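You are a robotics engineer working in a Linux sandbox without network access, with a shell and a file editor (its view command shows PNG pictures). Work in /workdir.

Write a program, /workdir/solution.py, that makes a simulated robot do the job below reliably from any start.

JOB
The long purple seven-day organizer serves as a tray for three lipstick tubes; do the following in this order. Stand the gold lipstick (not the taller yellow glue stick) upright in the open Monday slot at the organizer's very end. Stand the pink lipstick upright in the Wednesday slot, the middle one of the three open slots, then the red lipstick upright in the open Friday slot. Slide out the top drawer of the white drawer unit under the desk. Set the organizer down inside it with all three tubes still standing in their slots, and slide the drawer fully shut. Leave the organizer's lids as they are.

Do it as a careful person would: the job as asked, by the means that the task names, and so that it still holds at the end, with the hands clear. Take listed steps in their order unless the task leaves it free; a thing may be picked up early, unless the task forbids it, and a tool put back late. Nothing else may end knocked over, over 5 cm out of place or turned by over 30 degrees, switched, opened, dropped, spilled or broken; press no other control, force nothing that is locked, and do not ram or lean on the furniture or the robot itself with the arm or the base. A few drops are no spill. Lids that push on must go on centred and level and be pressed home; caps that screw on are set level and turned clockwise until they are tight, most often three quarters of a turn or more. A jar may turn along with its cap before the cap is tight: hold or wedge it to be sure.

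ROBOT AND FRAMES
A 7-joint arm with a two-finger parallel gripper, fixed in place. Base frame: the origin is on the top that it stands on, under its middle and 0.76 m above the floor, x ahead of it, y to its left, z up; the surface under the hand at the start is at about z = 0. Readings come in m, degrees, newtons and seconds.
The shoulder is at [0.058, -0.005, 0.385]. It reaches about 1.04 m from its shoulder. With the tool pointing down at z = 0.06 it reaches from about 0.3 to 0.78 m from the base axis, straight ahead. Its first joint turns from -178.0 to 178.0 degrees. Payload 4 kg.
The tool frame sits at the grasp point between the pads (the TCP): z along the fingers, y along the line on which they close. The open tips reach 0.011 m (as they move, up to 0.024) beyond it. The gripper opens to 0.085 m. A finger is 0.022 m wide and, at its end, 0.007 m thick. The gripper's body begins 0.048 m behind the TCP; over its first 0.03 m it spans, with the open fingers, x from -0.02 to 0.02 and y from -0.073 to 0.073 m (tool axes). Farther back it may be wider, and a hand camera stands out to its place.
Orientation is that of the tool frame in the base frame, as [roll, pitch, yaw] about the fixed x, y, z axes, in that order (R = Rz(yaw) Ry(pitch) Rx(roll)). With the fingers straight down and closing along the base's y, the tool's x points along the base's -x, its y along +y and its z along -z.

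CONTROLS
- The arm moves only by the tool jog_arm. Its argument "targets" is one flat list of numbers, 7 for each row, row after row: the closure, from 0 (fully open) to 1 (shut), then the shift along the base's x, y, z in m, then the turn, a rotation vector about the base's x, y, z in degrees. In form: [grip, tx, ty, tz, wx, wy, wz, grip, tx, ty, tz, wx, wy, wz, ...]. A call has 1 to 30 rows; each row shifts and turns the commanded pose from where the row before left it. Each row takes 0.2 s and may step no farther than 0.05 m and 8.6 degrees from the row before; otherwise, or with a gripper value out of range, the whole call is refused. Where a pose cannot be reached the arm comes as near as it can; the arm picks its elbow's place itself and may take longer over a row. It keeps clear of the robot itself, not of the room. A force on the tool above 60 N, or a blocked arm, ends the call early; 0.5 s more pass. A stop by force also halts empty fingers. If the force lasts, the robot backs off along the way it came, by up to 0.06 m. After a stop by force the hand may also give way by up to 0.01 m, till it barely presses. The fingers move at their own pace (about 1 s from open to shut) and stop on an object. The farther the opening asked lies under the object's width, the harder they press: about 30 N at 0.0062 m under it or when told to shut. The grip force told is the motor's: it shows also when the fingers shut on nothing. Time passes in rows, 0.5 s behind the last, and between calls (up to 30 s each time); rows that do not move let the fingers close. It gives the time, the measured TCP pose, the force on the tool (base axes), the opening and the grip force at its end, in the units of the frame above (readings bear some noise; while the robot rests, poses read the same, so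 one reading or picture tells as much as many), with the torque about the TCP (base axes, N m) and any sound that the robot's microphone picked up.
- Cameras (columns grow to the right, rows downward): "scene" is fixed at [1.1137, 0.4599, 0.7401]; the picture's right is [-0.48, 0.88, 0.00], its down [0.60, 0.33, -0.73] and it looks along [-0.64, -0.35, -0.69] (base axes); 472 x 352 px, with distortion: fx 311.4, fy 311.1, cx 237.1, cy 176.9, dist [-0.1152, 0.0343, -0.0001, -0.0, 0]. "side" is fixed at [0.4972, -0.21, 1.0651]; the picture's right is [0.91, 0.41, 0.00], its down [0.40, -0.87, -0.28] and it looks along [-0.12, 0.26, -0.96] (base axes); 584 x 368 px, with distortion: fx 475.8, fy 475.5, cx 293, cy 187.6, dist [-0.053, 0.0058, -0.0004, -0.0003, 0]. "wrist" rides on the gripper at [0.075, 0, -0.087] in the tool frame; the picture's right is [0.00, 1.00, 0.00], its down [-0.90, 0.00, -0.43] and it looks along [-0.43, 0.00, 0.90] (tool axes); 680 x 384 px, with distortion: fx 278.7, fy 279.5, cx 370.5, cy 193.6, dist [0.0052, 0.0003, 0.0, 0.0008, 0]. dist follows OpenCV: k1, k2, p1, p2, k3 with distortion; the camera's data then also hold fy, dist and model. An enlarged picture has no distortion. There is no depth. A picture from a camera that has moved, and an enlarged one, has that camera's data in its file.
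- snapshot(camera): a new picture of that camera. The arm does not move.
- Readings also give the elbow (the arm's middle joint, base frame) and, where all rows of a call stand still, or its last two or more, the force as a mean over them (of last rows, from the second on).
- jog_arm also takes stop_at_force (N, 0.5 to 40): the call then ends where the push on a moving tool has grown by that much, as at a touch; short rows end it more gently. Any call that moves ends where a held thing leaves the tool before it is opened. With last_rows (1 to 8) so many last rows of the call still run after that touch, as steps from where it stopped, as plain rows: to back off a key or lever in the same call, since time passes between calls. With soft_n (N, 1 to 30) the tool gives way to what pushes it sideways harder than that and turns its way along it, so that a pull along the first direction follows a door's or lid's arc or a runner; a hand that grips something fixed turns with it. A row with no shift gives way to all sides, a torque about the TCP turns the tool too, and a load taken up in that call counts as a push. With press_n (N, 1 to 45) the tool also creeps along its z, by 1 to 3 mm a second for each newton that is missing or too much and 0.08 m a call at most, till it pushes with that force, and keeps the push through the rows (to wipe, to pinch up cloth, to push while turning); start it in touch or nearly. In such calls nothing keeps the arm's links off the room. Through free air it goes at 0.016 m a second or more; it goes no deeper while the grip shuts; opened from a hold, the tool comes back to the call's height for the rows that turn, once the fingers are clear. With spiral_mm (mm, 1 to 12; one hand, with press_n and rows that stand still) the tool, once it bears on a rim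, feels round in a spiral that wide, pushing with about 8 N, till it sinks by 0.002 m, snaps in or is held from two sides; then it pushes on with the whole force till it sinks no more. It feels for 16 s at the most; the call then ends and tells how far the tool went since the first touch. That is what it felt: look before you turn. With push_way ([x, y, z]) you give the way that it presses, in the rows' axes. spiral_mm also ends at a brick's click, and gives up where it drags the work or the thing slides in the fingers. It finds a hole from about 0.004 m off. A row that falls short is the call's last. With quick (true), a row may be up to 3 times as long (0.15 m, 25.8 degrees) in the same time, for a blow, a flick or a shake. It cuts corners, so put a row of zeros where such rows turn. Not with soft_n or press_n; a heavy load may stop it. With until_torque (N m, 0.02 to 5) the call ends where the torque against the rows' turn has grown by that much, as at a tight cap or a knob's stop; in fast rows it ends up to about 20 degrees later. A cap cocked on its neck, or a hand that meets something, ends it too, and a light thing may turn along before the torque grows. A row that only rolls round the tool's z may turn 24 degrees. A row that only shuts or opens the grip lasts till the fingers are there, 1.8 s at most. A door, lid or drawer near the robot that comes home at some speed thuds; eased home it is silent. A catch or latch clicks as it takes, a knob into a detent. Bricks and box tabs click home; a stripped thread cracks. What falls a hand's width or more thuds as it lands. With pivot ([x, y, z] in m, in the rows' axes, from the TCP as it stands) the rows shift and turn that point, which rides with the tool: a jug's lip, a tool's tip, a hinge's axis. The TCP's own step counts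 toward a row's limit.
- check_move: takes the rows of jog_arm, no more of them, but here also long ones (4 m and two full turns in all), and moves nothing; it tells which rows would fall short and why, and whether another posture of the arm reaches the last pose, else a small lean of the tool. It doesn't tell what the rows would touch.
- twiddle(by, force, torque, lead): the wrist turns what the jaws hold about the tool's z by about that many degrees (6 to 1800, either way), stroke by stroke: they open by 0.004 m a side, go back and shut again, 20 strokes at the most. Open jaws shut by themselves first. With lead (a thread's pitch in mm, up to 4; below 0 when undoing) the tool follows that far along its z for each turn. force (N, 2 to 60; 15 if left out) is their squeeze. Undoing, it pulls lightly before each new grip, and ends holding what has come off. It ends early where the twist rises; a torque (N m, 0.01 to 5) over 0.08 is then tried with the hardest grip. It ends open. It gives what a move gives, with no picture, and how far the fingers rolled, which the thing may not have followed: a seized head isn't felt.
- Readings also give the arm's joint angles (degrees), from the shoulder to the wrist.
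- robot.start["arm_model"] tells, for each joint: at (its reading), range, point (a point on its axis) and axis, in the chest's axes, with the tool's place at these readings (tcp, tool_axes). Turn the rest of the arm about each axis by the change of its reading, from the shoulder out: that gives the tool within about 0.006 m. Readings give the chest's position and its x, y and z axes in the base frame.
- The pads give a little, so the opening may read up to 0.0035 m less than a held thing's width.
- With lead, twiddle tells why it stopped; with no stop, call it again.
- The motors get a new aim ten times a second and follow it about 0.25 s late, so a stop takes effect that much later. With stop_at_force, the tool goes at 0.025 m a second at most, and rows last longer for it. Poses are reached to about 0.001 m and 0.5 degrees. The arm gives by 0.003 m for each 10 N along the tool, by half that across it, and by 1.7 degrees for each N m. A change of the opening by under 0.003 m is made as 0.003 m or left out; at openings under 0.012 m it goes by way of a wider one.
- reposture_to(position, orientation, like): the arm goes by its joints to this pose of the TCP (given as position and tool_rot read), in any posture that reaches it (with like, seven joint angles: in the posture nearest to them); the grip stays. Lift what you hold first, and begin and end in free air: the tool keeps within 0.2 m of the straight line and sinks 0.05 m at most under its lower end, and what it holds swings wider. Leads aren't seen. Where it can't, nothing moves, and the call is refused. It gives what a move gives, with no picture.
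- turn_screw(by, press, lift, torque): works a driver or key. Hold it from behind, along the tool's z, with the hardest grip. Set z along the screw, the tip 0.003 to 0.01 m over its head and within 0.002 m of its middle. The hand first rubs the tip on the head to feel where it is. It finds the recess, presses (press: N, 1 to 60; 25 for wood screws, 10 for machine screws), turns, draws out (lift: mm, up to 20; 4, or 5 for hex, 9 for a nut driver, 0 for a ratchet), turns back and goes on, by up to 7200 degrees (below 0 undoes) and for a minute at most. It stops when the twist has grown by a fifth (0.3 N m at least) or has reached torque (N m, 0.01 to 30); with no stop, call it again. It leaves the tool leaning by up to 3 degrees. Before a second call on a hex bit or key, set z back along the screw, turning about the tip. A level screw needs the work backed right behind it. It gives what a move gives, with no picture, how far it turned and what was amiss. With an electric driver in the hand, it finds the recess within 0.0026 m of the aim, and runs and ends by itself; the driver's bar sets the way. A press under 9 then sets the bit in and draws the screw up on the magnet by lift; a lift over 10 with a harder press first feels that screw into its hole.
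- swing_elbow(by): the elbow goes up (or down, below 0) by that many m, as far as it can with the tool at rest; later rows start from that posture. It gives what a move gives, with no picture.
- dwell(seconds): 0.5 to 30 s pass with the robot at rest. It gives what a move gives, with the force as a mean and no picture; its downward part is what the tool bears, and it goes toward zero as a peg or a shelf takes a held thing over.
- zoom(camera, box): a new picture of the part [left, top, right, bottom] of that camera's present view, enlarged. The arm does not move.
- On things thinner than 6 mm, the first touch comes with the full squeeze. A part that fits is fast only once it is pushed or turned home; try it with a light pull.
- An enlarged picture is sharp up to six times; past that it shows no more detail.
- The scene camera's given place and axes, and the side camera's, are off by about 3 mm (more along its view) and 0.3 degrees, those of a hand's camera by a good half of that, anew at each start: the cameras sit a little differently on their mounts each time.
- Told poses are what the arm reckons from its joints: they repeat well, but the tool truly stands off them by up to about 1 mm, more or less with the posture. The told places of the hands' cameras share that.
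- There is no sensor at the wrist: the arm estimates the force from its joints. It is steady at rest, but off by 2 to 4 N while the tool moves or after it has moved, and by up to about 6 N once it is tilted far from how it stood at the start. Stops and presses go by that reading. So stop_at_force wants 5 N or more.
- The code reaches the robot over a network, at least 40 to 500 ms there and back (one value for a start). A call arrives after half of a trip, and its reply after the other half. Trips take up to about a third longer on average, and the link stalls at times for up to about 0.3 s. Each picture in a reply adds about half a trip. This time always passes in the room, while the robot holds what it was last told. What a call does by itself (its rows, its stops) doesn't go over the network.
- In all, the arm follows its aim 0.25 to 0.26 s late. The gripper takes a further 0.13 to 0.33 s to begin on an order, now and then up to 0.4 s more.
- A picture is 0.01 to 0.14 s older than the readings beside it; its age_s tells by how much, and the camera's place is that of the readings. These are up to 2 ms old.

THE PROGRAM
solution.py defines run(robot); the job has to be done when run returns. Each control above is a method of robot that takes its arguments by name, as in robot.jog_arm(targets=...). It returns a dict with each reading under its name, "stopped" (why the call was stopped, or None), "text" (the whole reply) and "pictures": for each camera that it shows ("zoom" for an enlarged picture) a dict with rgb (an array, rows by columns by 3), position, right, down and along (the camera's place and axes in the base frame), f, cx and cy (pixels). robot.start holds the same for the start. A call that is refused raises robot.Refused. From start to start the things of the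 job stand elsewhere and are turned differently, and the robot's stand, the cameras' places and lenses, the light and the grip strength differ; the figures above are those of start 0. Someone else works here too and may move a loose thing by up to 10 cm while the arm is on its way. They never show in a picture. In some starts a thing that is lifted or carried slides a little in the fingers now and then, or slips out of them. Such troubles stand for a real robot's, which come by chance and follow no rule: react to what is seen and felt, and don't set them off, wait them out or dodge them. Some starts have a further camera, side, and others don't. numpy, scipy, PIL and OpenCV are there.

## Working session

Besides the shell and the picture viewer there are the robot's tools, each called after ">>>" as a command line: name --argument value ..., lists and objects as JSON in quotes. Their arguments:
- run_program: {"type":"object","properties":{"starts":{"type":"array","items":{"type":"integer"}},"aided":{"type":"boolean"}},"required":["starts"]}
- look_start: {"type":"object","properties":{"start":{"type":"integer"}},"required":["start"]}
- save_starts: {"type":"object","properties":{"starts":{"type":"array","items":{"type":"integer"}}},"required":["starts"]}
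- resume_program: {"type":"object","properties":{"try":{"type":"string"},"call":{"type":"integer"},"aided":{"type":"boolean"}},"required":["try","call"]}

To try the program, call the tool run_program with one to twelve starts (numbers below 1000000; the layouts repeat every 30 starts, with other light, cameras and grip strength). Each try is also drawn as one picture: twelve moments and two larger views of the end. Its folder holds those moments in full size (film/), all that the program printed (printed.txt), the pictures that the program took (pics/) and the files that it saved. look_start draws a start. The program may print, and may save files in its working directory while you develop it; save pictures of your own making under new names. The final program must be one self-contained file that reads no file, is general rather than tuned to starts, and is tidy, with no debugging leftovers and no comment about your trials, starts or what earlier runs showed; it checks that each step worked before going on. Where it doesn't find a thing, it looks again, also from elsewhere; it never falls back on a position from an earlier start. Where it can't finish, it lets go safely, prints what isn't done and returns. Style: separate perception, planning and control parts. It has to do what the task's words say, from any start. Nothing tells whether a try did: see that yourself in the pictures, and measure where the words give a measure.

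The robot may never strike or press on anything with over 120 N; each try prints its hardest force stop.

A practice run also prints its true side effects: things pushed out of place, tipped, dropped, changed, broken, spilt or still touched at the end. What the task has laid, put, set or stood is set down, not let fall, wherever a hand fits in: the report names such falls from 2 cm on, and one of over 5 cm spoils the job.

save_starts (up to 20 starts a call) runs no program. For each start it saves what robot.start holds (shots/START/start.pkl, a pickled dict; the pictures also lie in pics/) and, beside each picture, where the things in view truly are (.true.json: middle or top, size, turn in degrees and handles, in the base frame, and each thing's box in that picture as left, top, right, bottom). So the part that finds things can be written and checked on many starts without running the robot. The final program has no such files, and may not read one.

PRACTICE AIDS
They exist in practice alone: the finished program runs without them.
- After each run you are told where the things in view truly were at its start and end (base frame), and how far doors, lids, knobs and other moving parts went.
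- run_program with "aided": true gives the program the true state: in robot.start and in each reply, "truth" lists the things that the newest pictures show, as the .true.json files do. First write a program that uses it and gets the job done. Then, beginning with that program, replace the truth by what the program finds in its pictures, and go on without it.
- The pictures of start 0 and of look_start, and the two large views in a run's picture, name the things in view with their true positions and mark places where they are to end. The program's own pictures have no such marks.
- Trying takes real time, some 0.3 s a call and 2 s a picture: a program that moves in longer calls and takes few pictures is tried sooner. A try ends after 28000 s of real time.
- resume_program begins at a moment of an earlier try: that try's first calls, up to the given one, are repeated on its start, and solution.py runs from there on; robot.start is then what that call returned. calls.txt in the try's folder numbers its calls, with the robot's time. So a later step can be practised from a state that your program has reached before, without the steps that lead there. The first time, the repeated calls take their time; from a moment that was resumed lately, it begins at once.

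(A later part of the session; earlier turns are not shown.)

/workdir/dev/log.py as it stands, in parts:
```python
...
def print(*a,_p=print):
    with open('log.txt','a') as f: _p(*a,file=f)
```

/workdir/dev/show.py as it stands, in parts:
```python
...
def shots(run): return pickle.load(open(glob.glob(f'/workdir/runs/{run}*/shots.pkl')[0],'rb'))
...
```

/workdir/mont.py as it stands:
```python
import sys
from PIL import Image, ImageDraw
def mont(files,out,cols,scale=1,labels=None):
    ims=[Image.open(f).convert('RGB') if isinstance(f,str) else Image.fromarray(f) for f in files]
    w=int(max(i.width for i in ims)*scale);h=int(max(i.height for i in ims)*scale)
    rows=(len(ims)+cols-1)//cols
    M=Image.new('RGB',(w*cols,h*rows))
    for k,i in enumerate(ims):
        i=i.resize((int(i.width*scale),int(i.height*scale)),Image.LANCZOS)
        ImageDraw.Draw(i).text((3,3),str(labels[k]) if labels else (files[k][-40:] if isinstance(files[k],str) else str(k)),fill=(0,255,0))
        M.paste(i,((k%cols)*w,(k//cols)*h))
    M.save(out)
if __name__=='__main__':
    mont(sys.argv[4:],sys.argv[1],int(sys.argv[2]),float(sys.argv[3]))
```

```bash
cd /workdir; f(){ sed -E 's/: the force on the tool[^]]*\]/ /; s/None \[\] //; s/\[[0-9-]+(, [0-9-]+){6}\] (\[|stop)/\2/; s/, /,/g' | cut -c1-170; }; echo == 3; grep -E "^ *org (grip|lift |carry|low|set)" runs/008_start3/log.txt | f; echo == 8;  grep -E "^ *org (at|grip|lift |carry|low|set|free|placed)" runs/008_start8/log.txt | f; echo == 6; sed -n 2,12p runs/008_start6/log.txt | f; echo == 20; sed -n 4,44p runs/008_start20/log.txt | f | grep -v -E "^(down|free)"
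```

```text
== 3
org grip 125.2 [0.5713,0.0439,0.0244] [-179.7,-0.1,-21.8] F [1.8,-0.3,0.4] w 0.0455 37.4 [0.308]
  org grip [([0.487,0.08,0.037],0),([0.542,0.057,0.037],0),([0.601,0.034,0.037],0)] [0.572,0.046,0.01] -22.0 0 [125,125,0,125,0,0,0]
org lift 127.1 [0.5715,0.0433,0.0548] [-179.7,-0.1,-21.8] F [1.3,-0.7,-1.3] w 0.0311 0.6 stopped in row 6: the held thing left the tool; the commanded pose is now the mea
  org lift [([0.488,0.083,0.037],0),([0.545,0.063,0.037],0),([0.605,0.042,0.037],0)] [0.576,0.052,0.01] -19.0 0 [125,125,0,125,23,0,0]
  org carry [([0.514,0.34,-0.196],90),([0.576,0.357,-0.196],90),([0.668,0.309,-0.196],90)] [0.567,0.25,0.008] 0.0 93 [125,116,0,115,0,0,0]
org low 134.1 [0.5662,0.2646,-0.066] [179.9,0.0,0.1] F [1.1,-1.3,2.0] w 0.0 27.2 stopped in row 10: the held thing left the tool; the commanded pose is now the measured o
  org low [([0.514,0.34,-0.196],90),([0.576,0.357,-0.196],90),([0.668,0.309,-0.196],90)] [0.568,0.227,-0.196] -1.0 0 [111,117,0,115,0,0,0]
org set 139.9 [0.566,0.2648,-0.1355] [179.9,0.0,0.1] F [2.2,-0.3,0.7] w 0.0 27.1 [0.308]
  org set [([0.514,0.34,-0.196],90),([0.576,0.357,-0.196],90),([0.668,0.309,-0.196],90)] [0.568,0.227,-0.196] -1.0 0 [111,117,0,115,0,0,0]
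== 8
org at 129.2 [0.5312,0.0042,0.0244] [-179.8,-0.3,98.0] F [0.8,2.2,1.0] w 0.066 0.1 [0.3097]
org grip 131.7 [0.5312,0.0041,0.0246] [-179.8,-0.3,98.1] F [1.3,1.8,1.3] w 0.046 25.3 [0.3097]
  org grip [([0.524,0.096,0.037],0),([0.532,0.035,0.037],0),([0.54,-0.027,0.037],0)] [0.534,0.005,0.01] -81.0 0 [125,125,125,0,0,0,0]
org lift 133.8 [0.5304,0.0045,0.0553] [-179.8,-0.3,98.0] F [1.6,0.6,-2.5] w 0.046 25.1 [0.3097]
  org lift [([0.523,0.097,0.068],0),([0.532,0.035,0.068],0),([0.539,-0.026,0.068],0)] [0.533,0.006,0.041] -82.0 0 [125,125,125,0,0,0,0]
  org carry [([0.71,0.26,0.065],0),([0.648,0.26,0.066],0),([0.586,0.261,0.066],0)] [0.618,0.262,0.039] -179.0 0 [125,125,125,0,0,0,0]
org low 143.2 [0.6158,0.2655,-0.1396] [180.0,-0.3,0.2] F [-0.7,1.4,0.2] w 0.0455 25.1 [0.3097]
  org low [([0.71,0.259,-0.134],3),([0.648,0.259,-0.131],3),([0.586,0.261,-0.128],3)] [0.617,0.262,-0.157] -180.0 3 [125,125,124,0,2,0,0]
org set 147.4 [0.6158,0.266,-0.1785] [179.9,-0.5,0.0] F [-0.3,-0.2,0.3] w 0.0455 25.0 stopped in row 17  [0.3097]
  org set [([0.71,0.259,-0.169],2),([0.648,0.259,-0.169],2),([0.586,0.261,-0.168],2)] [0.618,0.263,-0.196] 180.0 2 [125,125,124,0,2,0,0]
org free 149.2 [0.616,0.2653,-0.1793] [179.8,0.1,0.0] F [0.4,-1.4,1.4] w 0.0655 0.1 [0.3097]
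  org placed [([0.71,0.26,-0.169],0),([0.649,0.26,-0.169],0),([0.586,0.262,-0.169],0)] [0.619,0.262,-0.196] 180.0 0 [125,125,124,0,14,0,0]
  org placed high [([0.71,0.26,-0.169],0),([0.649,0.26,-0.169],0),([0.586,0.262,-0.169],0)] [0.619,0.262,-0.196] 180.0 0 [125,125,124,0,14,0,0]
== 6
  over [([0.49,-0.05,0.033],0),([0.65,-0.06,0.033],0),([0.47,0.04,0.033],0)] [0.735,0.033,0.01] -108.0 0 [0,0,0,125,125]
  over [([0.49,-0.05,0.033],0),([0.65,-0.06,0.033],0),([0.47,0.04,0.033],0)] [0.735,0.033,0.01] -108.0 0 [0,0,0,125,125]
  gold high [([0.49,-0.05,0.033],0),([0.65,-0.06,0.033],0),([0.47,0.04,0.033],0)] [0.735,0.033,0.01] -108.0 0 [0,0,0,125,125,0]
  gold hover [([0.49,-0.05,0.033],0),([0.65,-0.06,0.033],0),([0.47,0.04,0.033],0)] [0.735,0.033,0.01] -108.0 0 [0,0,0,125,125,0]
down 9.8 [0.4905,-0.0503,0.0553] [-180.0,0.2,89.9] F [0.2,-0.6,0.7] w 0.0552 0.0 [0.0]
  gold around [([0.49,-0.05,0.033],0),([0.65,-0.06,0.033],0),([0.47,0.04,0.033],0)] [0.735,0.033,0.01] -108.0 0 [0,0,0,125,125,0]
grip 11.7 [0.4906,-0.0501,0.0558] [179.9,0.2,89.9] F [0.3,-0.6,1.1] w 0.0216 38.0 [0.0]
lift 13.5 [0.4904,-0.0496,0.1513] [179.9,0.2,89.9] F [0.7,1.0,1.3] w 0.0176 1.1 [0.0]
  gold held [([0.526,-0.05,0.027],64),([0.65,-0.06,0.033],0),([0.47,0.04,0.033],0)] [0.735,0.033,0.01] -108.0 0 [0,0,0,125,125,0]
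  gold above [([0.57,-0.053,0.011],90),([0.65,-0.06,0.033],0),([0.47,0.04,0.033],0)] [0.735,0.033,0.01] -108.0 0 [0,0,0,125,125,0]
  gold near [([0.57,-0.052,0.011],90),([0.65,-0.06,0.033],0),([0.47,0.04,0.033],0)] [0.735,0.033,0.01] -108.0 0 [0,0,0,125,125,0,125]
== 20
  gold high [([0.49,-0.05,0.033],0),([0.65,-0.06,0.033],0),([0.47,0.04,0.033],0)] [0.724,0.035,0.01] 82.0 0 [125,125,125,0,0]
  gold hover [([0.49,-0.05,0.033],0),([0.65,-0.06,0.033],0),([0.47,0.04,0.033],0)] [0.724,0.035,0.01] 82.0 0 [125,125,125,0,0]
  gold around [([0.49,-0.05,0.033],0),([0.65,-0.06,0.033],0),([0.47,0.04,0.033],0)] [0.724,0.035,0.01] 82.0 0 [125,125,125,0,0]
grip 12.8 [0.4899,-0.0506,0.0549] [179.6,-0.3,89.7] F [0.0,0.0,-0.9] w 0.0216 35.3 [0.0]
lift 14.6 [0.4902,-0.0495,0.15] [-179.9,0.1,89.6] F [0.4,-0.6,-1.1] w 0.0216 35.4 [0.0]
  gold held [([0.49,-0.049,0.128],1),([0.65,-0.06,0.033],0),([0.47,0.04,0.033],0)] [0.724,0.035,0.01] 82.0 0 [125,125,125,0,0]
  gold above [([0.711,-0.057,0.128],1),([0.65,-0.06,0.033],0),([0.47,0.04,0.033],0)] [0.724,0.035,0.01] 82.0 0 [125,125,125,0,0,0]
  gold near [([0.711,-0.058,0.068],0),([0.65,-0.06,0.033],0),([0.47,0.04,0.033],0)] [0.724,0.035,0.01] 82.0 0 [125,125,125,0,0,0]
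set 24.1 [0.7115,-0.0575,0.0589] [-179.9,0.2,-7.9] F [-1.6,0.6,-0.4] w 0.0216 34.8 stopped in row 14  [0.0]
  gold in [([0.711,-0.058,0.037],1),([0.65,-0.06,0.033],0),([0.47,0.04,0.033],0)] [0.724,0.035,0.01] 82.0 0 [125,125,125,0,0,0]
  gold placed [([0.711,-0.057,0.037],0),([0.65,-0.06,0.033],0),([0.47,0.04,0.033],0)] [0.724,0.035,0.01] 82.0 0 [125,125,125,0,0,0]
  pink high [([0.711,-0.057,0.037],0),([0.65,-0.06,0.033],0),([0.47,0.04,0.033],0)] [0.724,0.035,0.01] 82.0 0 [125,125,125,0,0,0]
  pink hover [([0.711,-0.057,0.037],0),([0.65,-0.06,0.033],0),([0.47,0.04,0.033],0)] [0.724,0.035,0.01] 82.0 0 [125,125,125,0,0,0]
  pink around [([0.71,-0.057,0.037],2),([0.65,-0.06,0.033],1),([0.47,0.04,0.033],0)] [0.724,0.035,0.01] 82.0 1 [125,125,125,0,0,0]
grip 41.0 [0.6559,-0.0607,0.0656] [178.8,0.2,89.7] F [2.1,0.1,11.4] w 0.0244 34.2 [0.0]
lift 42.9 [0.6487,-0.0598,0.1473] [-179.4,0.0,90.0] F [-0.7,2.3,-4.3] w 0.0244 34.4 [0.0]
  pink held [([0.692,-0.051,0.113],23),([0.646,-0.059,0.119],1),([0.47,0.04,0.033],0)] [0.677,0.041,0.088] 90.0 11 [125,125,100,0,0,0]
  pink above [([0.687,-0.035,0.195],22),([0.679,0.011,0.2],1),([0.47,0.04,0.033],0)] [0.779,-0.02,0.169] 0.0 10 [125,125,100,0,0,0]
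  pink near [([0.757,-0.064,0.216],22),([0.749,-0.019,0.221],1),([0.47,0.04,0.033],0)] [0.849,-0.05,0.19] 0.0 10 [125,125,100,0,0,0]
set 52.5 [0.7479,-0.0202,0.2132] [-179.6,-0.1,0.0] F [2.2,0.0,-3.3] w 0.0244 34.5 [0.0]
  pink in [([0.757,-0.065,0.18],22),([0.749,-0.019,0.185],1),([0.47,0.04,0.033],0)] [0.849,-0.05,0.154] 0.0 10 [125,125,100,0,0,0]
  pink placed [([0.696,-0.086,0.011],90),([0.714,0.258,-0.749],90),([0.47,0.04,0.033],0)] [0.835,-0.048,0.01] -17.0 0 [125,125,100,0,0,0]
  red high [([0.696,-0.086,0.011],90),([0.714,0.258,-0.749],90),([0.47,0.04,0.033],0)] [0.835,-0.048,0.01] -17.0 0 [125,125,100,0,0,0]
  red hover [([0.696,-0.086,0.011],90),([0.714,0.258,-0.749],90),([0.47,0.04,0.033],0)] [0.835,-0.048,0.01] -17.0 0 [125,125,100,0,0,0]
  red around [([0.696,-0.086,0.011],90),([0.714,0.258,-0.749],90),([0.47,0.04,0.033],0)] [0.835,-0.048,0.01] -17.0 0 [125,125,100,0,0,0]
grip 65.7 [0.4703,0.0398,0.0553] [-179.9,0.3,90.0] F [0.4,-0.8,-0.2] w 0.0216 34.7 [0.0]
lift 67.6 [0.4695,0.0398,0.1513] [179.7,-0.1,90.0] F [-0.3,0.6,-2.8] w 0.0216 34.8 [0.0]
  red held [([0.696,-0.086,0.011],90),([0.714,0.258,-0.749],90),([0.469,0.04,0.128],0)] [0.835,-0.048,0.01] -17.0 0 [125,125,100,0,0,0]
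  red above [([0.696,-0.086,0.011],90),([0.714,0.258,-0.749],90),([0.79,-0.038,0.127],1)] [0.835,-0.048,0.01] -17.0 0 [125,125,100,0,0,0]
  red near [([0.696,-0.086,0.011],90),([0.714,0.258,-0.749],90),([0.793,-0.039,0.123],1)] [0.835,-0.048,0.01] -17.0 0 [125,125,100,0,0,0]
set 76.3 [0.7992,-0.042,0.1321] [178.6,0.0,75.6] F [0.1,-0.4,-2.5] w 0.0216 34.5 [-3,85,-10,2,11,92,79] None ['out of reach,approached as far as the arm can: row 4 (row 4
  red in [([0.696,-0.086,0.011],90),([0.714,0.258,-0.749],90),([0.8,-0.042,0.109],1)] [0.835,-0.048,0.01] -17.0 0 [125,125,100,0,0,0]
  red placed [([0.696,-0.086,0.011],90),([0.714,0.258,-0.749],90),([0.808,-0.044,0.037],0)] [0.837,-0.048,0.01] -18.0 0 [125,125,100,0,0,0]
  front1 [([0.696,-0.086,0.011],90),([0.714,0.258,-0.749],90),([0.808,-0.044,0.037],0)] [0.837,-0.048,0.01] -18.0 0 [125,125,100,0,0,0]
  front2 [([0.696,-0.086,0.011],90),([0.714,0.258,-0.749],90),([0.808,-0.044,0.037],0)] [0.837,-0.048,0.01] -18.0 0 [125,125,100,0,0,0]
```

```bash
cd /workdir; ls; ls parts dev runs; cat build.sh; cat parts/00_head.py parts/05_const.py parts/10_geometry.py
```

```text
__pycache__
build.sh
dev
mont.py
parts
pics
runs
shots
solution.py
start0
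tab.py
dev:
common.py
e2.py
e3.py
e4.py
log.py
m1.py
m2.py
m3.py
show.py

parts:
00_head.py
05_const.py
10_geometry.py
50_kinematics.py
70_arm.py

runs:
003_start0
004_start1
005_start1
006_start1
007_start1
007_start21
007_start4
008_start0
008_start15
008_start17
008_start2
008_start20
008_start22
008_start24
008_start3
008_start6
008_start8
#!/bin/bash
# build.sh [dev main]  -> solution.py
cd /workdir
python3 - "$@" <<'P'
import sys,glob
files=sorted(glob.glob('parts/*.py'))+sys.argv[1:]
open('solution.py','w').write('\n\n\n'.join(open(f).read().strip('\n') for f in files)+'\n')
P
python3 -m py_compile solution.py && wc -l solution.py
"""Stand three lipsticks in a pill organizer and put the organizer away in the top drawer."""

import itertools

import cv2
import numpy as np
from scipy import ndimage
from scipy.optimize import least_squares
from scipy.spatial.transform import Rotation

MAX_OPENING = 0.085
# ------------------------------------------------------------------ geometry

UP = np.array([0.0, 0.0, 1.0])


def unit(v):
    v = np.asarray(v, float)
    return v / np.linalg.norm(v)


def heading(angle):
    """Level unit vector at `angle` (degrees) from the base's x."""
    a = np.radians(angle)
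    return np.array([np.cos(a), np.sin(a), 0.0])


def bearing(v):
    return float(np.degrees(np.arctan2(v[1], v[0])))


def wrap(angle):
    return (angle + 180.0) % 360.0 - 180.0


def turn(axis, degrees):
    return Rotation.from_rotvec(unit(axis) * np.radians(degrees)).as_matrix()


def rotvec(matrix):
    return Rotation.from_matrix(matrix).as_rotvec()


def angle_between(a, b):
    return float(np.degrees(np.arccos(np.clip(unit(a) @ unit(b), -1.0, 1.0))))


def tool_axes(yaw, lean=0.0):
    """Fingers down with the camera toward `yaw`; `lean` swings the tips toward the camera's side."""
    x = heading(yaw)
    axes = np.column_stack([x, np.cross(-UP, x), -UP])
    return turn(axes[:, 1], lean) @ axes


class Pose:
    """A rigid placement: position p and axes R (as columns)."""

    def __init__(self, p, R=None):
        self.p = np.array(p, float)
        self.R = np.eye(3) if R is None else np.array(R, float)

    def __matmul__(self, other):
        return Pose(self.apply(other.p), self.R @ other.R)

    def apply(self, points):
        return np.asarray(points, float) @ self.R.T + self.p

    def local(self, points):
        return (np.asarray(points, float) - self.p) @ self.R

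    def inverse(self):
        return Pose(-self.p @ self.R, self.R.T)

    def shifted(self, shift):
        return Pose(self.p + shift, self.R)

    def toward(self, other, share):
        step = Rotation.from_rotvec(share * rotvec(other.R @ self.R.T)).as_matrix()
        return Pose(self.p + share * (other.p - self.p), step @ self.R)

    def gap(self, other):
        """Distance (m) and angle (degrees) to another pose."""
        return (float(np.linalg.norm(other.p - self.p)),
                float(np.degrees(np.linalg.norm(rotvec(other.R @ self.R.T)))))

    @property
    def yaw(self):
        return bearing(self.R[:, 0])

    @property
    def tilt(self):
        return angle_between(self.R[:, 2], UP)


def level_pose(x, y, z, yaw):
    return Pose([x, y, z], turn(UP, yaw))
```

```bash
cd /workdir; cat parts/50_kinematics.py parts/70_arm.py; cat dev/common.py dev/show.py dev/log.py
```

```text
# ------------------------------------------------------------------ planning: the arm

class Kinematics:
    """The arm's joint model, for choosing postures that are in reach and off the joint ends."""

    def __init__(self, start):
        model = start["arm_model"]
        chest = Pose(start["chest position"], np.array(start["chest axes"]).T)
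        self.zero = np.radians(model["at"])
        self.limits = np.radians(model["range"])
        self.points = chest.apply(model["point"])
        self.axes = np.array([unit(chest.R @ a) for a in model["axis"]])
        axes = Rotation.from_matrix(np.array(model["tool_axes"]).T).as_matrix()
        self.tool = chest @ Pose(model["tcp"], axes)
        self.skews = [np.cross(np.eye(3), a) for a in self.axes]

    def forward(self, q):
        """The tool's pose, and each joint's point and axis, at joint angles q (radians)."""
        R, p = np.eye(3), np.zeros(3)
        points, axes = np.empty((7, 3)), np.empty((7, 3))
        for i, (change, K) in enumerate(zip(q - self.zero, self.skews)):
            points[i], axes[i] = R @ self.points[i] + p, R @ self.axes[i]
            R = R @ (np.eye(3) + np.sin(change) * K + (1 - np.cos(change)) * K @ K)
            p = points[i] - R @ self.points[i]
        return Pose(R @ self.tool.p + p, R @ self.tool.R), points, axes

    def solve(self, pose, q, centring=0.0, steps=60):
        """Joint angles near q that reach the pose, or None; `centring` draws the elbow up."""
        q = np.array(q, float)
        for step in range(steps):
            tool, points, axes = self.forward(q)
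            error = np.r_[pose.p - tool.p, 0.3 * rotvec(pose.R @ tool.R.T)]
            miss = np.linalg.norm(error)
            pull = centring if step < 12 else 0.0
            if miss < 3e-4 and not pull:
                return q
            J = np.vstack([np.cross(axes, tool.p - points).T, 0.3 * axes.T])
            inverse = J.T @ np.linalg.inv(J @ J.T + (1e-5 + 0.02 * miss) * np.eye(6))
            change = inverse @ error
            if pull:
                change += (np.eye(7) - inverse @ J) @ (-pull * q * [0, 0, 1, 0, 0, 0, 0])
            q = np.clip(q + change / max(1.0, np.abs(change).max() / 0.5), *self.limits.T)
        return None

    def slack(self, q):
        """Degrees left to the nearest joint end; a nearly straight elbow counts as an end."""
        room = np.minimum(q - self.limits[:, 0], self.limits[:, 1] - q)
        room[3] = min(room[3], q[3] - np.radians(10))
        return float(np.degrees(room.min()))

    def posture(self, pose):
        """The elbow-up posture for a pose that keeps farthest off the joint ends, or None."""
        wrist = pose.p - 0.31 * pose.R[:, 2]
        swing = bearing(wrist)
        roll = np.clip(wrap(pose.yaw - swing), -170, 170)
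        seeds = ([swing, 45, 0, 80, 0, 55, roll], [swing, 70, 0, 50, 90, 60, 0], [swing, 70, 0, 50, -90, 60, 0])
        for seed in seeds:
            q = self.solve(pose, np.radians(seed), centring=0.5)
            if q is not None:
                return q
        return None

    def follow(self, q, poses):
        """Track straight moves through the poses: the last joint angles and the least slack on the way."""
        slack, here = self.slack(q), self.forward(q)[0]
        for pose in poses:
            distance, angle = here.gap(pose)
            count = int(max(distance / 0.06, angle / 20)) + 1
            for k in range(1, count + 1):
                q = self.solve(here.toward(pose, k / count), q, steps=25)
                if q is None:
                    return None, -1.0
                slack = min(slack, self.slack(q))
            here = pose
        return q, slack
# ------------------------------------------------------------------ control: the arm

class Trouble(Exception):
    """A step did not work out."""


class Arm:
    """Moves the tool along eased straight lines and keeps the latest reading."""

    def __init__(self, robot):
        self.robot = robot
        self.reading = robot.start
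        self.model = Kinematics(robot.start)
        self.closure = 0.0
        self.aim = self.pose

    @property
    def pose(self):
        axes = Rotation.from_euler("xyz", self.reading["tool_rot"], degrees=True).as_matrix()
        return Pose(self.reading["position"], axes)

    @property
    def joints(self):
        return np.radians(self.reading["joint angles"])

    @property
    def width(self):
        return self.reading["gripper_width"]

    @property
    def force(self):
        return np.array(self.reading["ft_force"])

    def _jog(self, rows, **options):
        targets = [float(v) for row in rows for v in (self.closure, *row)]
        self.reading = self.robot.jog_arm(targets=targets, **options)
        return self.reading["stopped"]

    def move(self, goal, speed=0.2, spin=38.0, ramp=2, loaded=False, **options):
        """Go straight to the goal (m/s, degrees/s); returns why the move stopped early, or None."""
        here = self.aim
        distance, angle = here.gap(goal)
        needed = max(distance / (0.2 * speed), angle / (0.2 * spin), 1.0)
        count = int(np.ceil(needed))
        while True:
            shares = np.minimum(np.minimum(np.arange(count) + 1, count - np.arange(count)), ramp) / ramp
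            if shares.sum() / shares.max() >= needed:
                break
            count += 1
        whole = np.r_[goal.p - here.p, np.degrees(rotvec(goal.R @ here.R.T))]
        rows = np.outer(shares / shares.sum(), whole)
        for part in np.array_split(rows, int(np.ceil(count / 30))):
            stopped = self._jog(part, **options)
            if stopped:
                break
        self.aim = goal if loaded and not stopped else self.pose
        return stopped

    def travel(self, goal, **options):
        """Like move, but rolls the hand the way round that keeps the last joint off its ends."""
        here, j7 = self.aim, np.degrees(self.joints[6])
        roll = j7 + wrap(here.yaw - bearing(here.p) - j7)
        change = wrap(goal.yaw - bearing(goal.p)) - roll + wrap(bearing(goal.p) - bearing(here.p))
        if abs(change) > 150:
            tilted = Pose(goal.p, turn(UP, -change) @ goal.R)
            halfway = here.toward(tilted, 0.5)
            stopped = self.move(Pose(halfway.p, turn(UP, change / 2) @ halfway.R), **options)
            if stopped:
                return stopped
        return self.move(goal, **options)

    def set_width(self, width):
        self.closure = float(np.clip(1.0 - width / MAX_OPENING, 0.0, 1.0))
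        self._jog(np.zeros((2, 6)))

    def reposture(self, goal, q):
        angles = Rotation.from_matrix(goal.R).as_euler("xyz", degrees=True)
        self.reading = self.robot.reposture_to(position=goal.p.tolist(), orientation=angles.tolist(),
                                               like=np.degrees(q).tolist())
        self.aim = self.pose
import glob,json,pickle,sys,os
import numpy as np
from PIL import Image
sys.path.insert(0,'/workdir')
from mont import mont
def load_parts(g):
    for f in sorted(glob.glob('/workdir/parts/*.py')):
        exec(compile(open(f).read(),f,'exec'),g)
def loadpic(path):
    path=path.replace('.png','')
    d=json.load(open(path+'.json'))
    d={k:(np.array(v) if isinstance(v,list) else v) for k,v in d.items()}
    d['rgb']=np.array(Image.open(path+'.png').convert('RGB'))
    return d
def start(s): return pickle.load(open(f'/workdir/shots/{s}/start.pkl','rb'))
def truth(s):
    T={}
    for f in glob.glob(f'/workdir/shots/{s}/pics/*.true.json'):
        for t in json.load(open(f))['things']:
            T.setdefault(t['name'],[])
            if t.get('centre',t.get('top')) not in [u.get('centre',u.get('top')) for u in T[t['name']]]: T[t['name']].append(t)
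    return T
def onplane(p,uv,n,d):
    r=p['along']+p['right']*(uv[0]-p['cx'])/p['f']+p['down']*(uv[1]-p['cy'])/p['f']
    n=np.array(n,float); return p['position']+r*(d-n@p['position'])/(n@r)
np.set_printoptions(precision=4,suppress=True,linewidth=160)
from common import *
def shots(run): return pickle.load(open(glob.glob(f'/workdir/runs/{run}*/shots.pkl')[0],'rb'))
if __name__=='__main__':
    S=shots(sys.argv[1]); cols=int(sys.argv[2]); sc=float(sys.argv[3]); keys=sys.argv[4:]
    S=[(i,s) for i,s in enumerate(S) if not keys or str(i) in keys or any(k in s['tag'] for k in keys if not k.isdigit())]
    mont([s['pic']['rgb'] for i,s in S],'/tmp/a.png',cols,sc,[f"{i} {s['tag']}" for i,s in S])
def log(a,tag=''):
    r=a.reading
    known=('time','position','tool_rot','ft_force','wrist_torque','gripper_width','finger_force','joint angles','elbow','chest','joints allow','mean force')
    print(tag,r['time'],r['position'],r['tool_rot'],'F',r['ft_force'],'w',r['gripper_width'],r['finger_force'],np.round(r['joint angles']).astype(int).tolist(),r['stopped'],[l for l in r['text'].split('\n') if not l.startswith(known)],[t['now'] for t in r.get('truth',[]) if 'top drawer' in t['name']])
def print(*a,_p=print):
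    with open('log.txt','a') as f: _p(*a,file=f)
```

```bash
cd /workdir; cat dev/e4.py
```

```text
def run(robot):
    import pickle
    a=Arm(robot); shots=[]; T={}; L={}
    def upd(r):
        for t in r.get('truth',[]):
            if t['name']!='lipstick': T[t['name']]=t
        ls=[t for t in r.get('truth',[]) if t['name']=='lipstick']
        return ls
    def snap(tag,cam='wrist',box=None):
        r=robot.snapshot(camera=cam) if box is None else robot.zoom(camera=cam,box=box)
        shots.append(dict(tag=tag,pic=list(r['pictures'].values())[0],truth=r['truth'],p=a.pose.p,R=a.pose.R,width=a.width))
        pickle.dump(shots,open('shots.pkl','wb'))
        ls=upd(r)
        o=T['pill organizer']
        print(' ',tag,[(t['centre'],t['tilt']) for t in ls],o['centre'],o['yaw'],o['tilt'],[round(t['now']) for n,t in T.items() if n.endswith('day lid')])
        return ls
    upd(robot.start)
    d=T['desk top drawer']; out=unit(d['axis']); h=np.array(d['handles'][0])-0.004*out
    along=np.cross(out,UP); oy=bearing(out)
    D=lambda x,y,z: h*[1,1,0]+x*along+(y-0.14)*out+z*UP
    def org():
        o=T['pill organizer']; return level_pose(*o['centre'][:2],o['centre'][2]-0.01,o['yaw'])
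    a.move(Pose([*a.pose.p[:2],0.33],a.pose.R))
    a.travel(Pose(D(-0.17,0.07,0.3),tool_axes(oy,0))); log(a,'over')
    snap('over'); snap('over','scene')
    for name,xy,cell in (('gold',(-0.275,-0.05),-3),('pink',(-0.115,-0.06),-1),('red',(-0.295,0.04),1)):
        p=D(*xy,0)
        a.closure=1-0.055/0.085
        a.travel(Pose(p+0.16*UP,tool_axes(oy))); ls=snap(name+' high')
        for k in range(3):
            p=np.array(min(ls,key=lambda t:np.linalg.norm(t['centre']-p))['centre'])*[1,1,0]
            a.move(Pose(p+0.11*UP,tool_axes(oy))); ls=snap(name+' hover')
            if np.linalg.norm(np.array(min(ls,key=lambda t:np.linalg.norm(t['centre']-p))['centre'])*[1,1,0]-p)<0.002: break
        a.move(Pose(p+0.055*UP,tool_axes(oy)),speed=0.08); log(a,'down'); snap(name+' around')
        a.set_width(0); log(a,'grip')
        a.move(Pose(p+0.15*UP,tool_axes(oy)),speed=0.1); log(a,'lift'); snap(name+' held')
        O=org(); yaw=min((O.yaw+90,O.yaw-90),key=lambda y:abs(wrap(y-oy+30)))
        c=O.apply([0.031*cell,0,0])
        a.travel(Pose(c+0.15*UP,tool_axes(yaw))); snap(name+' above')
        O=org(); c=O.apply([0.031*cell,0,0])
        a.move(Pose(c+0.09*UP,tool_axes(yaw)),speed=0.08); snap(name+' near')
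        a.move(Pose(c+0.052*UP,tool_axes(yaw)),speed=0.015,stop_at_force=6); log(a,'set'); snap(name+' in')
        a.set_width(0.038); log(a,'free')
        a.move(Pose(c+0.15*UP,tool_axes(yaw)),speed=0.08); snap(name+' placed')
    def axes(pitch,skew):
        z=-np.cos(np.radians(pitch))*out-np.sin(np.radians(pitch))*UP
        y=np.cross(z,along)
        return turn(y,skew)@np.column_stack([along,y,z])
    R=axes(44,54); back=unit(np.cross(along,R[:,1])); back*=np.sign(back@out)
    a.closure=0
    a.travel(Pose(D(-0.03,0.26,0.15),tool_axes(oy))); snap('front1')
    a.move(Pose(D(-0.05,0.26,0.0),tool_axes(oy-60))); snap('front2')
    def handle(d0,d1):
        g=Pose(h+d0*out-0.025*along-0.008*R[:,2],R)
        a.closure=1-0.03/0.085
        a.move(Pose(D(-0.1,0.27+d0*0.6,0.03),R)); log(a,'pre0')
        a.move(g.shifted(0.06*back-0.02*along)); log(a,'pre'); snap('prehandle')
        a.move(g,speed=0.03,stop_at_force=8); log(a,'at')
        a.set_width(0); log(a,'shut')
        s=np.sign(d1-d0)
        a.move(g.shifted((d1-d0+s*0.02)*out),speed=0.05,ramp=4,loaded=True); log(a,'slid')
        if d1==0: a.move(a.aim.shifted(-0.015*out),speed=0.03,loaded=True); log(a,'home')
        a.move(a.pose,speed=0.05); log(a,'relax')
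        dd=d0+(a.pose.p-g.p)@out
        a.set_width(0.03)
        a.move(a.pose.shifted(0.03*back-0.03*along),speed=0.05); log(a,'back')
        a.move(a.pose.shifted(0.15*UP-0.03*along)); log(a,'up')
        return dd
    def rim(d0,d1):
        g=Pose(D(-0.13,0.096+d0,-0.066),tool_axes(oy-90,20))
        a.closure=1-0.045/0.085
        a.move(g.shifted(0.12*UP+0.03*out)); log(a,'rim0'); snap('rimhigh')
        a.move(g.shifted(0.04*UP),speed=0.08); snap('rim')
        a.move(g,speed=0.03,stop_at_force=8); log(a,'rim at')
        a.set_width(0); log(a,'rim shut'); snap('rimshut')
        s=np.sign(d1-d0)
        a.move(g.shifted((d1-d0+s*0.02)*out),speed=0.07,ramp=4,loaded=True); log(a,'slid')
        a.move(a.pose,speed=0.05); log(a,'relax')
        dd=d0+(a.pose.p-g.p)@out
        a.set_width(0.045)
        a.move(a.pose.shifted(0.05*UP),speed=0.08)
        a.move(a.pose.shifted(0.12*UP+0.02*out))
        return dd
    dd=handle(0,0.13); print('d',dd)
    dd=rim(dd,0.30); print('d',dd)
    a.closure=0
    a.move(Pose(D(-0.1,0.27,0.16),tool_axes(oy-90,15))); snap('inside'); snap('inside','scene')
    O=org(); yaw=min((O.yaw,O.yaw+180),key=lambda y:abs(wrap(y-oy+45)))
    a.closure=1-0.066/0.085
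    a.travel(Pose(O.p+0.2*UP,tool_axes(yaw))); snap('org high')
    O=org(); c=O.apply([0,-0.002,0])
    a.move(Pose(c+0.11*UP,tool_axes(yaw))); snap('org hover')
    a.move(Pose(c+0.024*UP,tool_axes(yaw)),speed=0.03,stop_at_force=8); log(a,'org at'); snap('org around')
    a.set_width(0); log(a,'org grip'); snap('org grip'); 
    a.move(a.aim.shifted(0.03*UP),speed=0.04,ramp=3); log(a,'org lift'); snap('org lift')
    def zoomat(cam,p,half,tag):
        c=robot.start['pictures'][cam]; v=p-c['position']; u=c['cx']+c['f']*(v@c['right'])/(v@c['along']); w=c['cy']+c['f']*(v@c['down'])/(v@c['along'])
        snap(tag,cam,[int(u-half),int(w-half*0.7),int(u+half),int(w+half*0.7)])
    zoomat('scene',a.pose.p,45,'org liftz')
    a.move(Pose(D(-0.1,0.265,0.054),tool_axes(oy-90)),speed=0.08,ramp=4); snap('org carry')
    a.move(Pose(D(-0.1,0.265,-0.14),a.aim.R),speed=0.08,ramp=4); log(a,'org low'); snap('org low')
    a.move(a.aim.shifted(-0.07*UP),speed=0.015,stop_at_force=6); log(a,'org set'); snap('org set')
    a.set_width(0.066); log(a,'org free')
    a.move(a.pose.shifted(0.1*UP),speed=0.05); snap('org placed')
    a.move(a.pose.shifted(0.12*UP)); snap('org placed high')
    a.travel(Pose(a.pose.p,tool_axes(oy-90,20)))
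    dd=rim(dd,0.13); print('d',dd)
    dd=handle(dd,0); print('d',dd)
    snap('end'); snap('end','scene')
```

```bash
cd /workdir/dev; cat ../mont.py; python3 show.py 008_start0 3 0.9 0 2 3 4 5 6 7 8 9; python3 - <<'P'
from show import *
S=shots('008_start0')
print([(i,s['tag']) for i,s in enumerate(S)])
p=S[0]['pic']; print({k:(v if k!='rgb' else v.shape) for k,v in p.items()})
for t in S[0]['truth']: print(t)
P
```

```text
import sys
from PIL import Image, ImageDraw
def mont(files,out,cols,scale=1,labels=None):
    ims=[Image.open(f).convert('RGB') if isinstance(f,str) else Image.fromarray(f) for f in files]
    w=int(max(i.width for i in ims)*scale);h=int(max(i.height for i in ims)*scale)
    rows=(len(ims)+cols-1)//cols
    M=Image.new('RGB',(w*cols,h*rows))
    for k,i in enumerate(ims):
        i=i.resize((int(i.width*scale),int(i.height*scale)),Image.LANCZOS)
        ImageDraw.Draw(i).text((3,3),str(labels[k]) if labels else (files[k][-40:] if isinstance(files[k],str) else str(k)),fill=(0,255,0))
        M.paste(i,((k%cols)*w,(k//cols)*h))
    M.save(out)
if __name__=='__main__':
    mont(sys.argv[4:],sys.argv[1],int(sys.argv[2]),float(sys.argv[3]))
[(0, 'over'), (1, 'over'), (2, 'gold high'), (3, 'gold hover'), (4, 'gold around'), (5, 'gold held'), (6, 'gold above'), (7, 'gold near'), (8, 'gold in'), (9, 'gold placed'), (10, 'pink high'), (11, 'pink hover'), (12, 'pink around'), (13, 'pink held'), (14, 'pink above'), (15, 'pink near'), (16, 'pink in'), (17, 'pink placed'), (18, 'red high'), (19, 'red hover'), (20, 'red around'), (21, 'red held'), (22, 'red above'), (23, 'red near'), (24, 'red in'), (25, 'red placed'), (26, 'front1'), (27, 'front2'), (28, 'prehandle'), (29, 'rimhigh'), (30, 'rim'), (31, 'rimshut'), (32, 'inside'), (33, 'inside'), (34, 'org high'),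 (35, 'org hover'), (36, 'org around'), (37, 'org grip'), (38, 'org lift'), (39, 'org liftz'), (40, 'org carry'), (41, 'org low'), (42, 'org set'), (43, 'org placed'), (44, 'org placed high'), (45, 'rimhigh'), (46, 'rim'), (47, 'rimshut'), (48, 'prehandle'), (49, 'end'), (50, 'end')]
{'position': array([0.496 , 0.1444, 0.388 ]), 'right': array([ 1.    , -0.    , -0.0035]), 'down': array([ 0.0015, -0.9031,  0.4294]), 'along': array([-0.0032, -0.4294, -0.9031]), 'f': 278.7, 'cx': 370.5, 'cy': 193.6, 'fy': 279.5, 'dist': array([0.0052, 0.0003, 0.    , 0.0008, 0.    ]), 'model': 'radial', 'age_s': 0.026, 'rgb': (384, 680, 3)}
{'name': 'lipstick', 'centre': [0.39, -0.05, 0.033], 'size': [0.021, 0.021, 0.066], 'yaw': 0.0, 'tilt': 0, 'foot_top_z': [0.0, 0.066]}
{'name': 'pill organizer Monday cell', 'top': [0.525, 0.034, 0.004], 'size': [0.022, 0.028], 'yaw': 24.0}
{'name': 'lipstick', 'centre': [0.55, -0.06, 0.033], 'size': [0.021, 0.021, 0.066], 'yaw': 0.0, 'tilt': 0, 'foot_top_z': [0.0, 0.066]}
{'name': 'pill organizer Wednesday cell', 'top': [0.582, 0.059, 0.004], 'size': [0.022, 0.028], 'yaw': 24.0}
{'name': 'lipstick', 'centre': [0.37, 0.04, 0.033], 'size': [0.021, 0.021, 0.066], 'yaw': 0.0, 'tilt': 0, 'foot_top_z': [0.0, 0.066]}
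{'name': 'pill organizer Friday cell', 'top': [0.638, 0.085, 0.004], 'size': [0.022, 0.028], 'yaw': 24.0}
{'name': 'desk top drawer', 'centre': [0.665, -0.13, -0.171], 'handles': [[0.665, 0.144, -0.138]], 'moves': 'slides', 'axis': [0.0, 1.0, 0.0], 'now': 0.0, 'shut_open': [0.0, 0.447]}
{'name': 'pill organizer', 'centre': [0.61, 0.072, 0.01], 'size': [0.217, 0.04, 0.02], 'yaw': 24.0, 'tilt': 0, 'foot_top_z': [0.0, 0.02]}
{'name': 'pill organizer monday lid', 'centre': [0.511, 0.065, 0.039], 'handles': [[0.506, 0.076, 0.056]], 'moves': 'turns', 'axis': [-0.91, -0.41, 0.0], 'pivot': [0.517, 0.052, 0.021], 'now': 125.0, 'shut_open': [0.0, 125.0]}
{'name': 'pill organizer wednesday lid', 'centre': [0.568, 0.09, 0.039], 'handles': [[0.563, 0.101, 0.056]], 'moves': 'turns', 'axis': [-0.91, -0.41, 0.0], 'pivot': [0.574, 0.078, 0.021], 'now': 125.0, 'shut_open': [0.0, 125.0]}
{'name': 'lipstick cap', 'centre': [0.37, 0.04, 0.052], 'size': [0.022, 0.022, 0.046], 'yaw': 0.0, 'tilt': 0, 'foot_top_z': [0.029, 0.075]}
{'name': 'lipstick cap', 'centre': [0.55, -0.06, 0.052], 'size': [0.022, 0.022, 0.046], 'yaw': 0.0, 'tilt': 0, 'foot_top_z': [0.029, 0.075]}
{'name': 'pill organizer tuesday lid', 'centre': [0.555, 0.044, 0.022], 'handles': [[0.563, 0.025, 0.022]], 'moves': 'turns', 'axis': [-0.91, -0.41, 0.0], 'pivot': [0.545, 0.065, 0.021], 'now': -0.0, 'shut_open': [0.0, 125.0]}
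{'name': 'pill organizer friday lid', 'centre': [0.624, 0.116, 0.039], 'handles': [[0.619, 0.127, 0.056]], 'moves': 'turns', 'axis': [-0.91, -0.41, 0.0], 'pivot': [0.63, 0.103, 0.021], 'now': 125.0, 'shut_open': [0.0, 125.0]}
{'name': 'lipstick cap', 'centre': [0.39, -0.05, 0.052], 'size': [0.022, 0.022, 0.046], 'yaw': 0.0, 'tilt': 0, 'foot_top_z': [0.029, 0.075]}
{'name': 'pill organizer thursday lid', 'centre': [0.611, 0.069, 0.022], 'handles': [[0.62, 0.05, 0.022]], 'moves': 'turns', 'axis': [-0.91, -0.41, 0.0], 'pivot': [0.602, 0.09, 0.021], 'now': -0.0, 'shut_open': [0.0, 125.0]}
```

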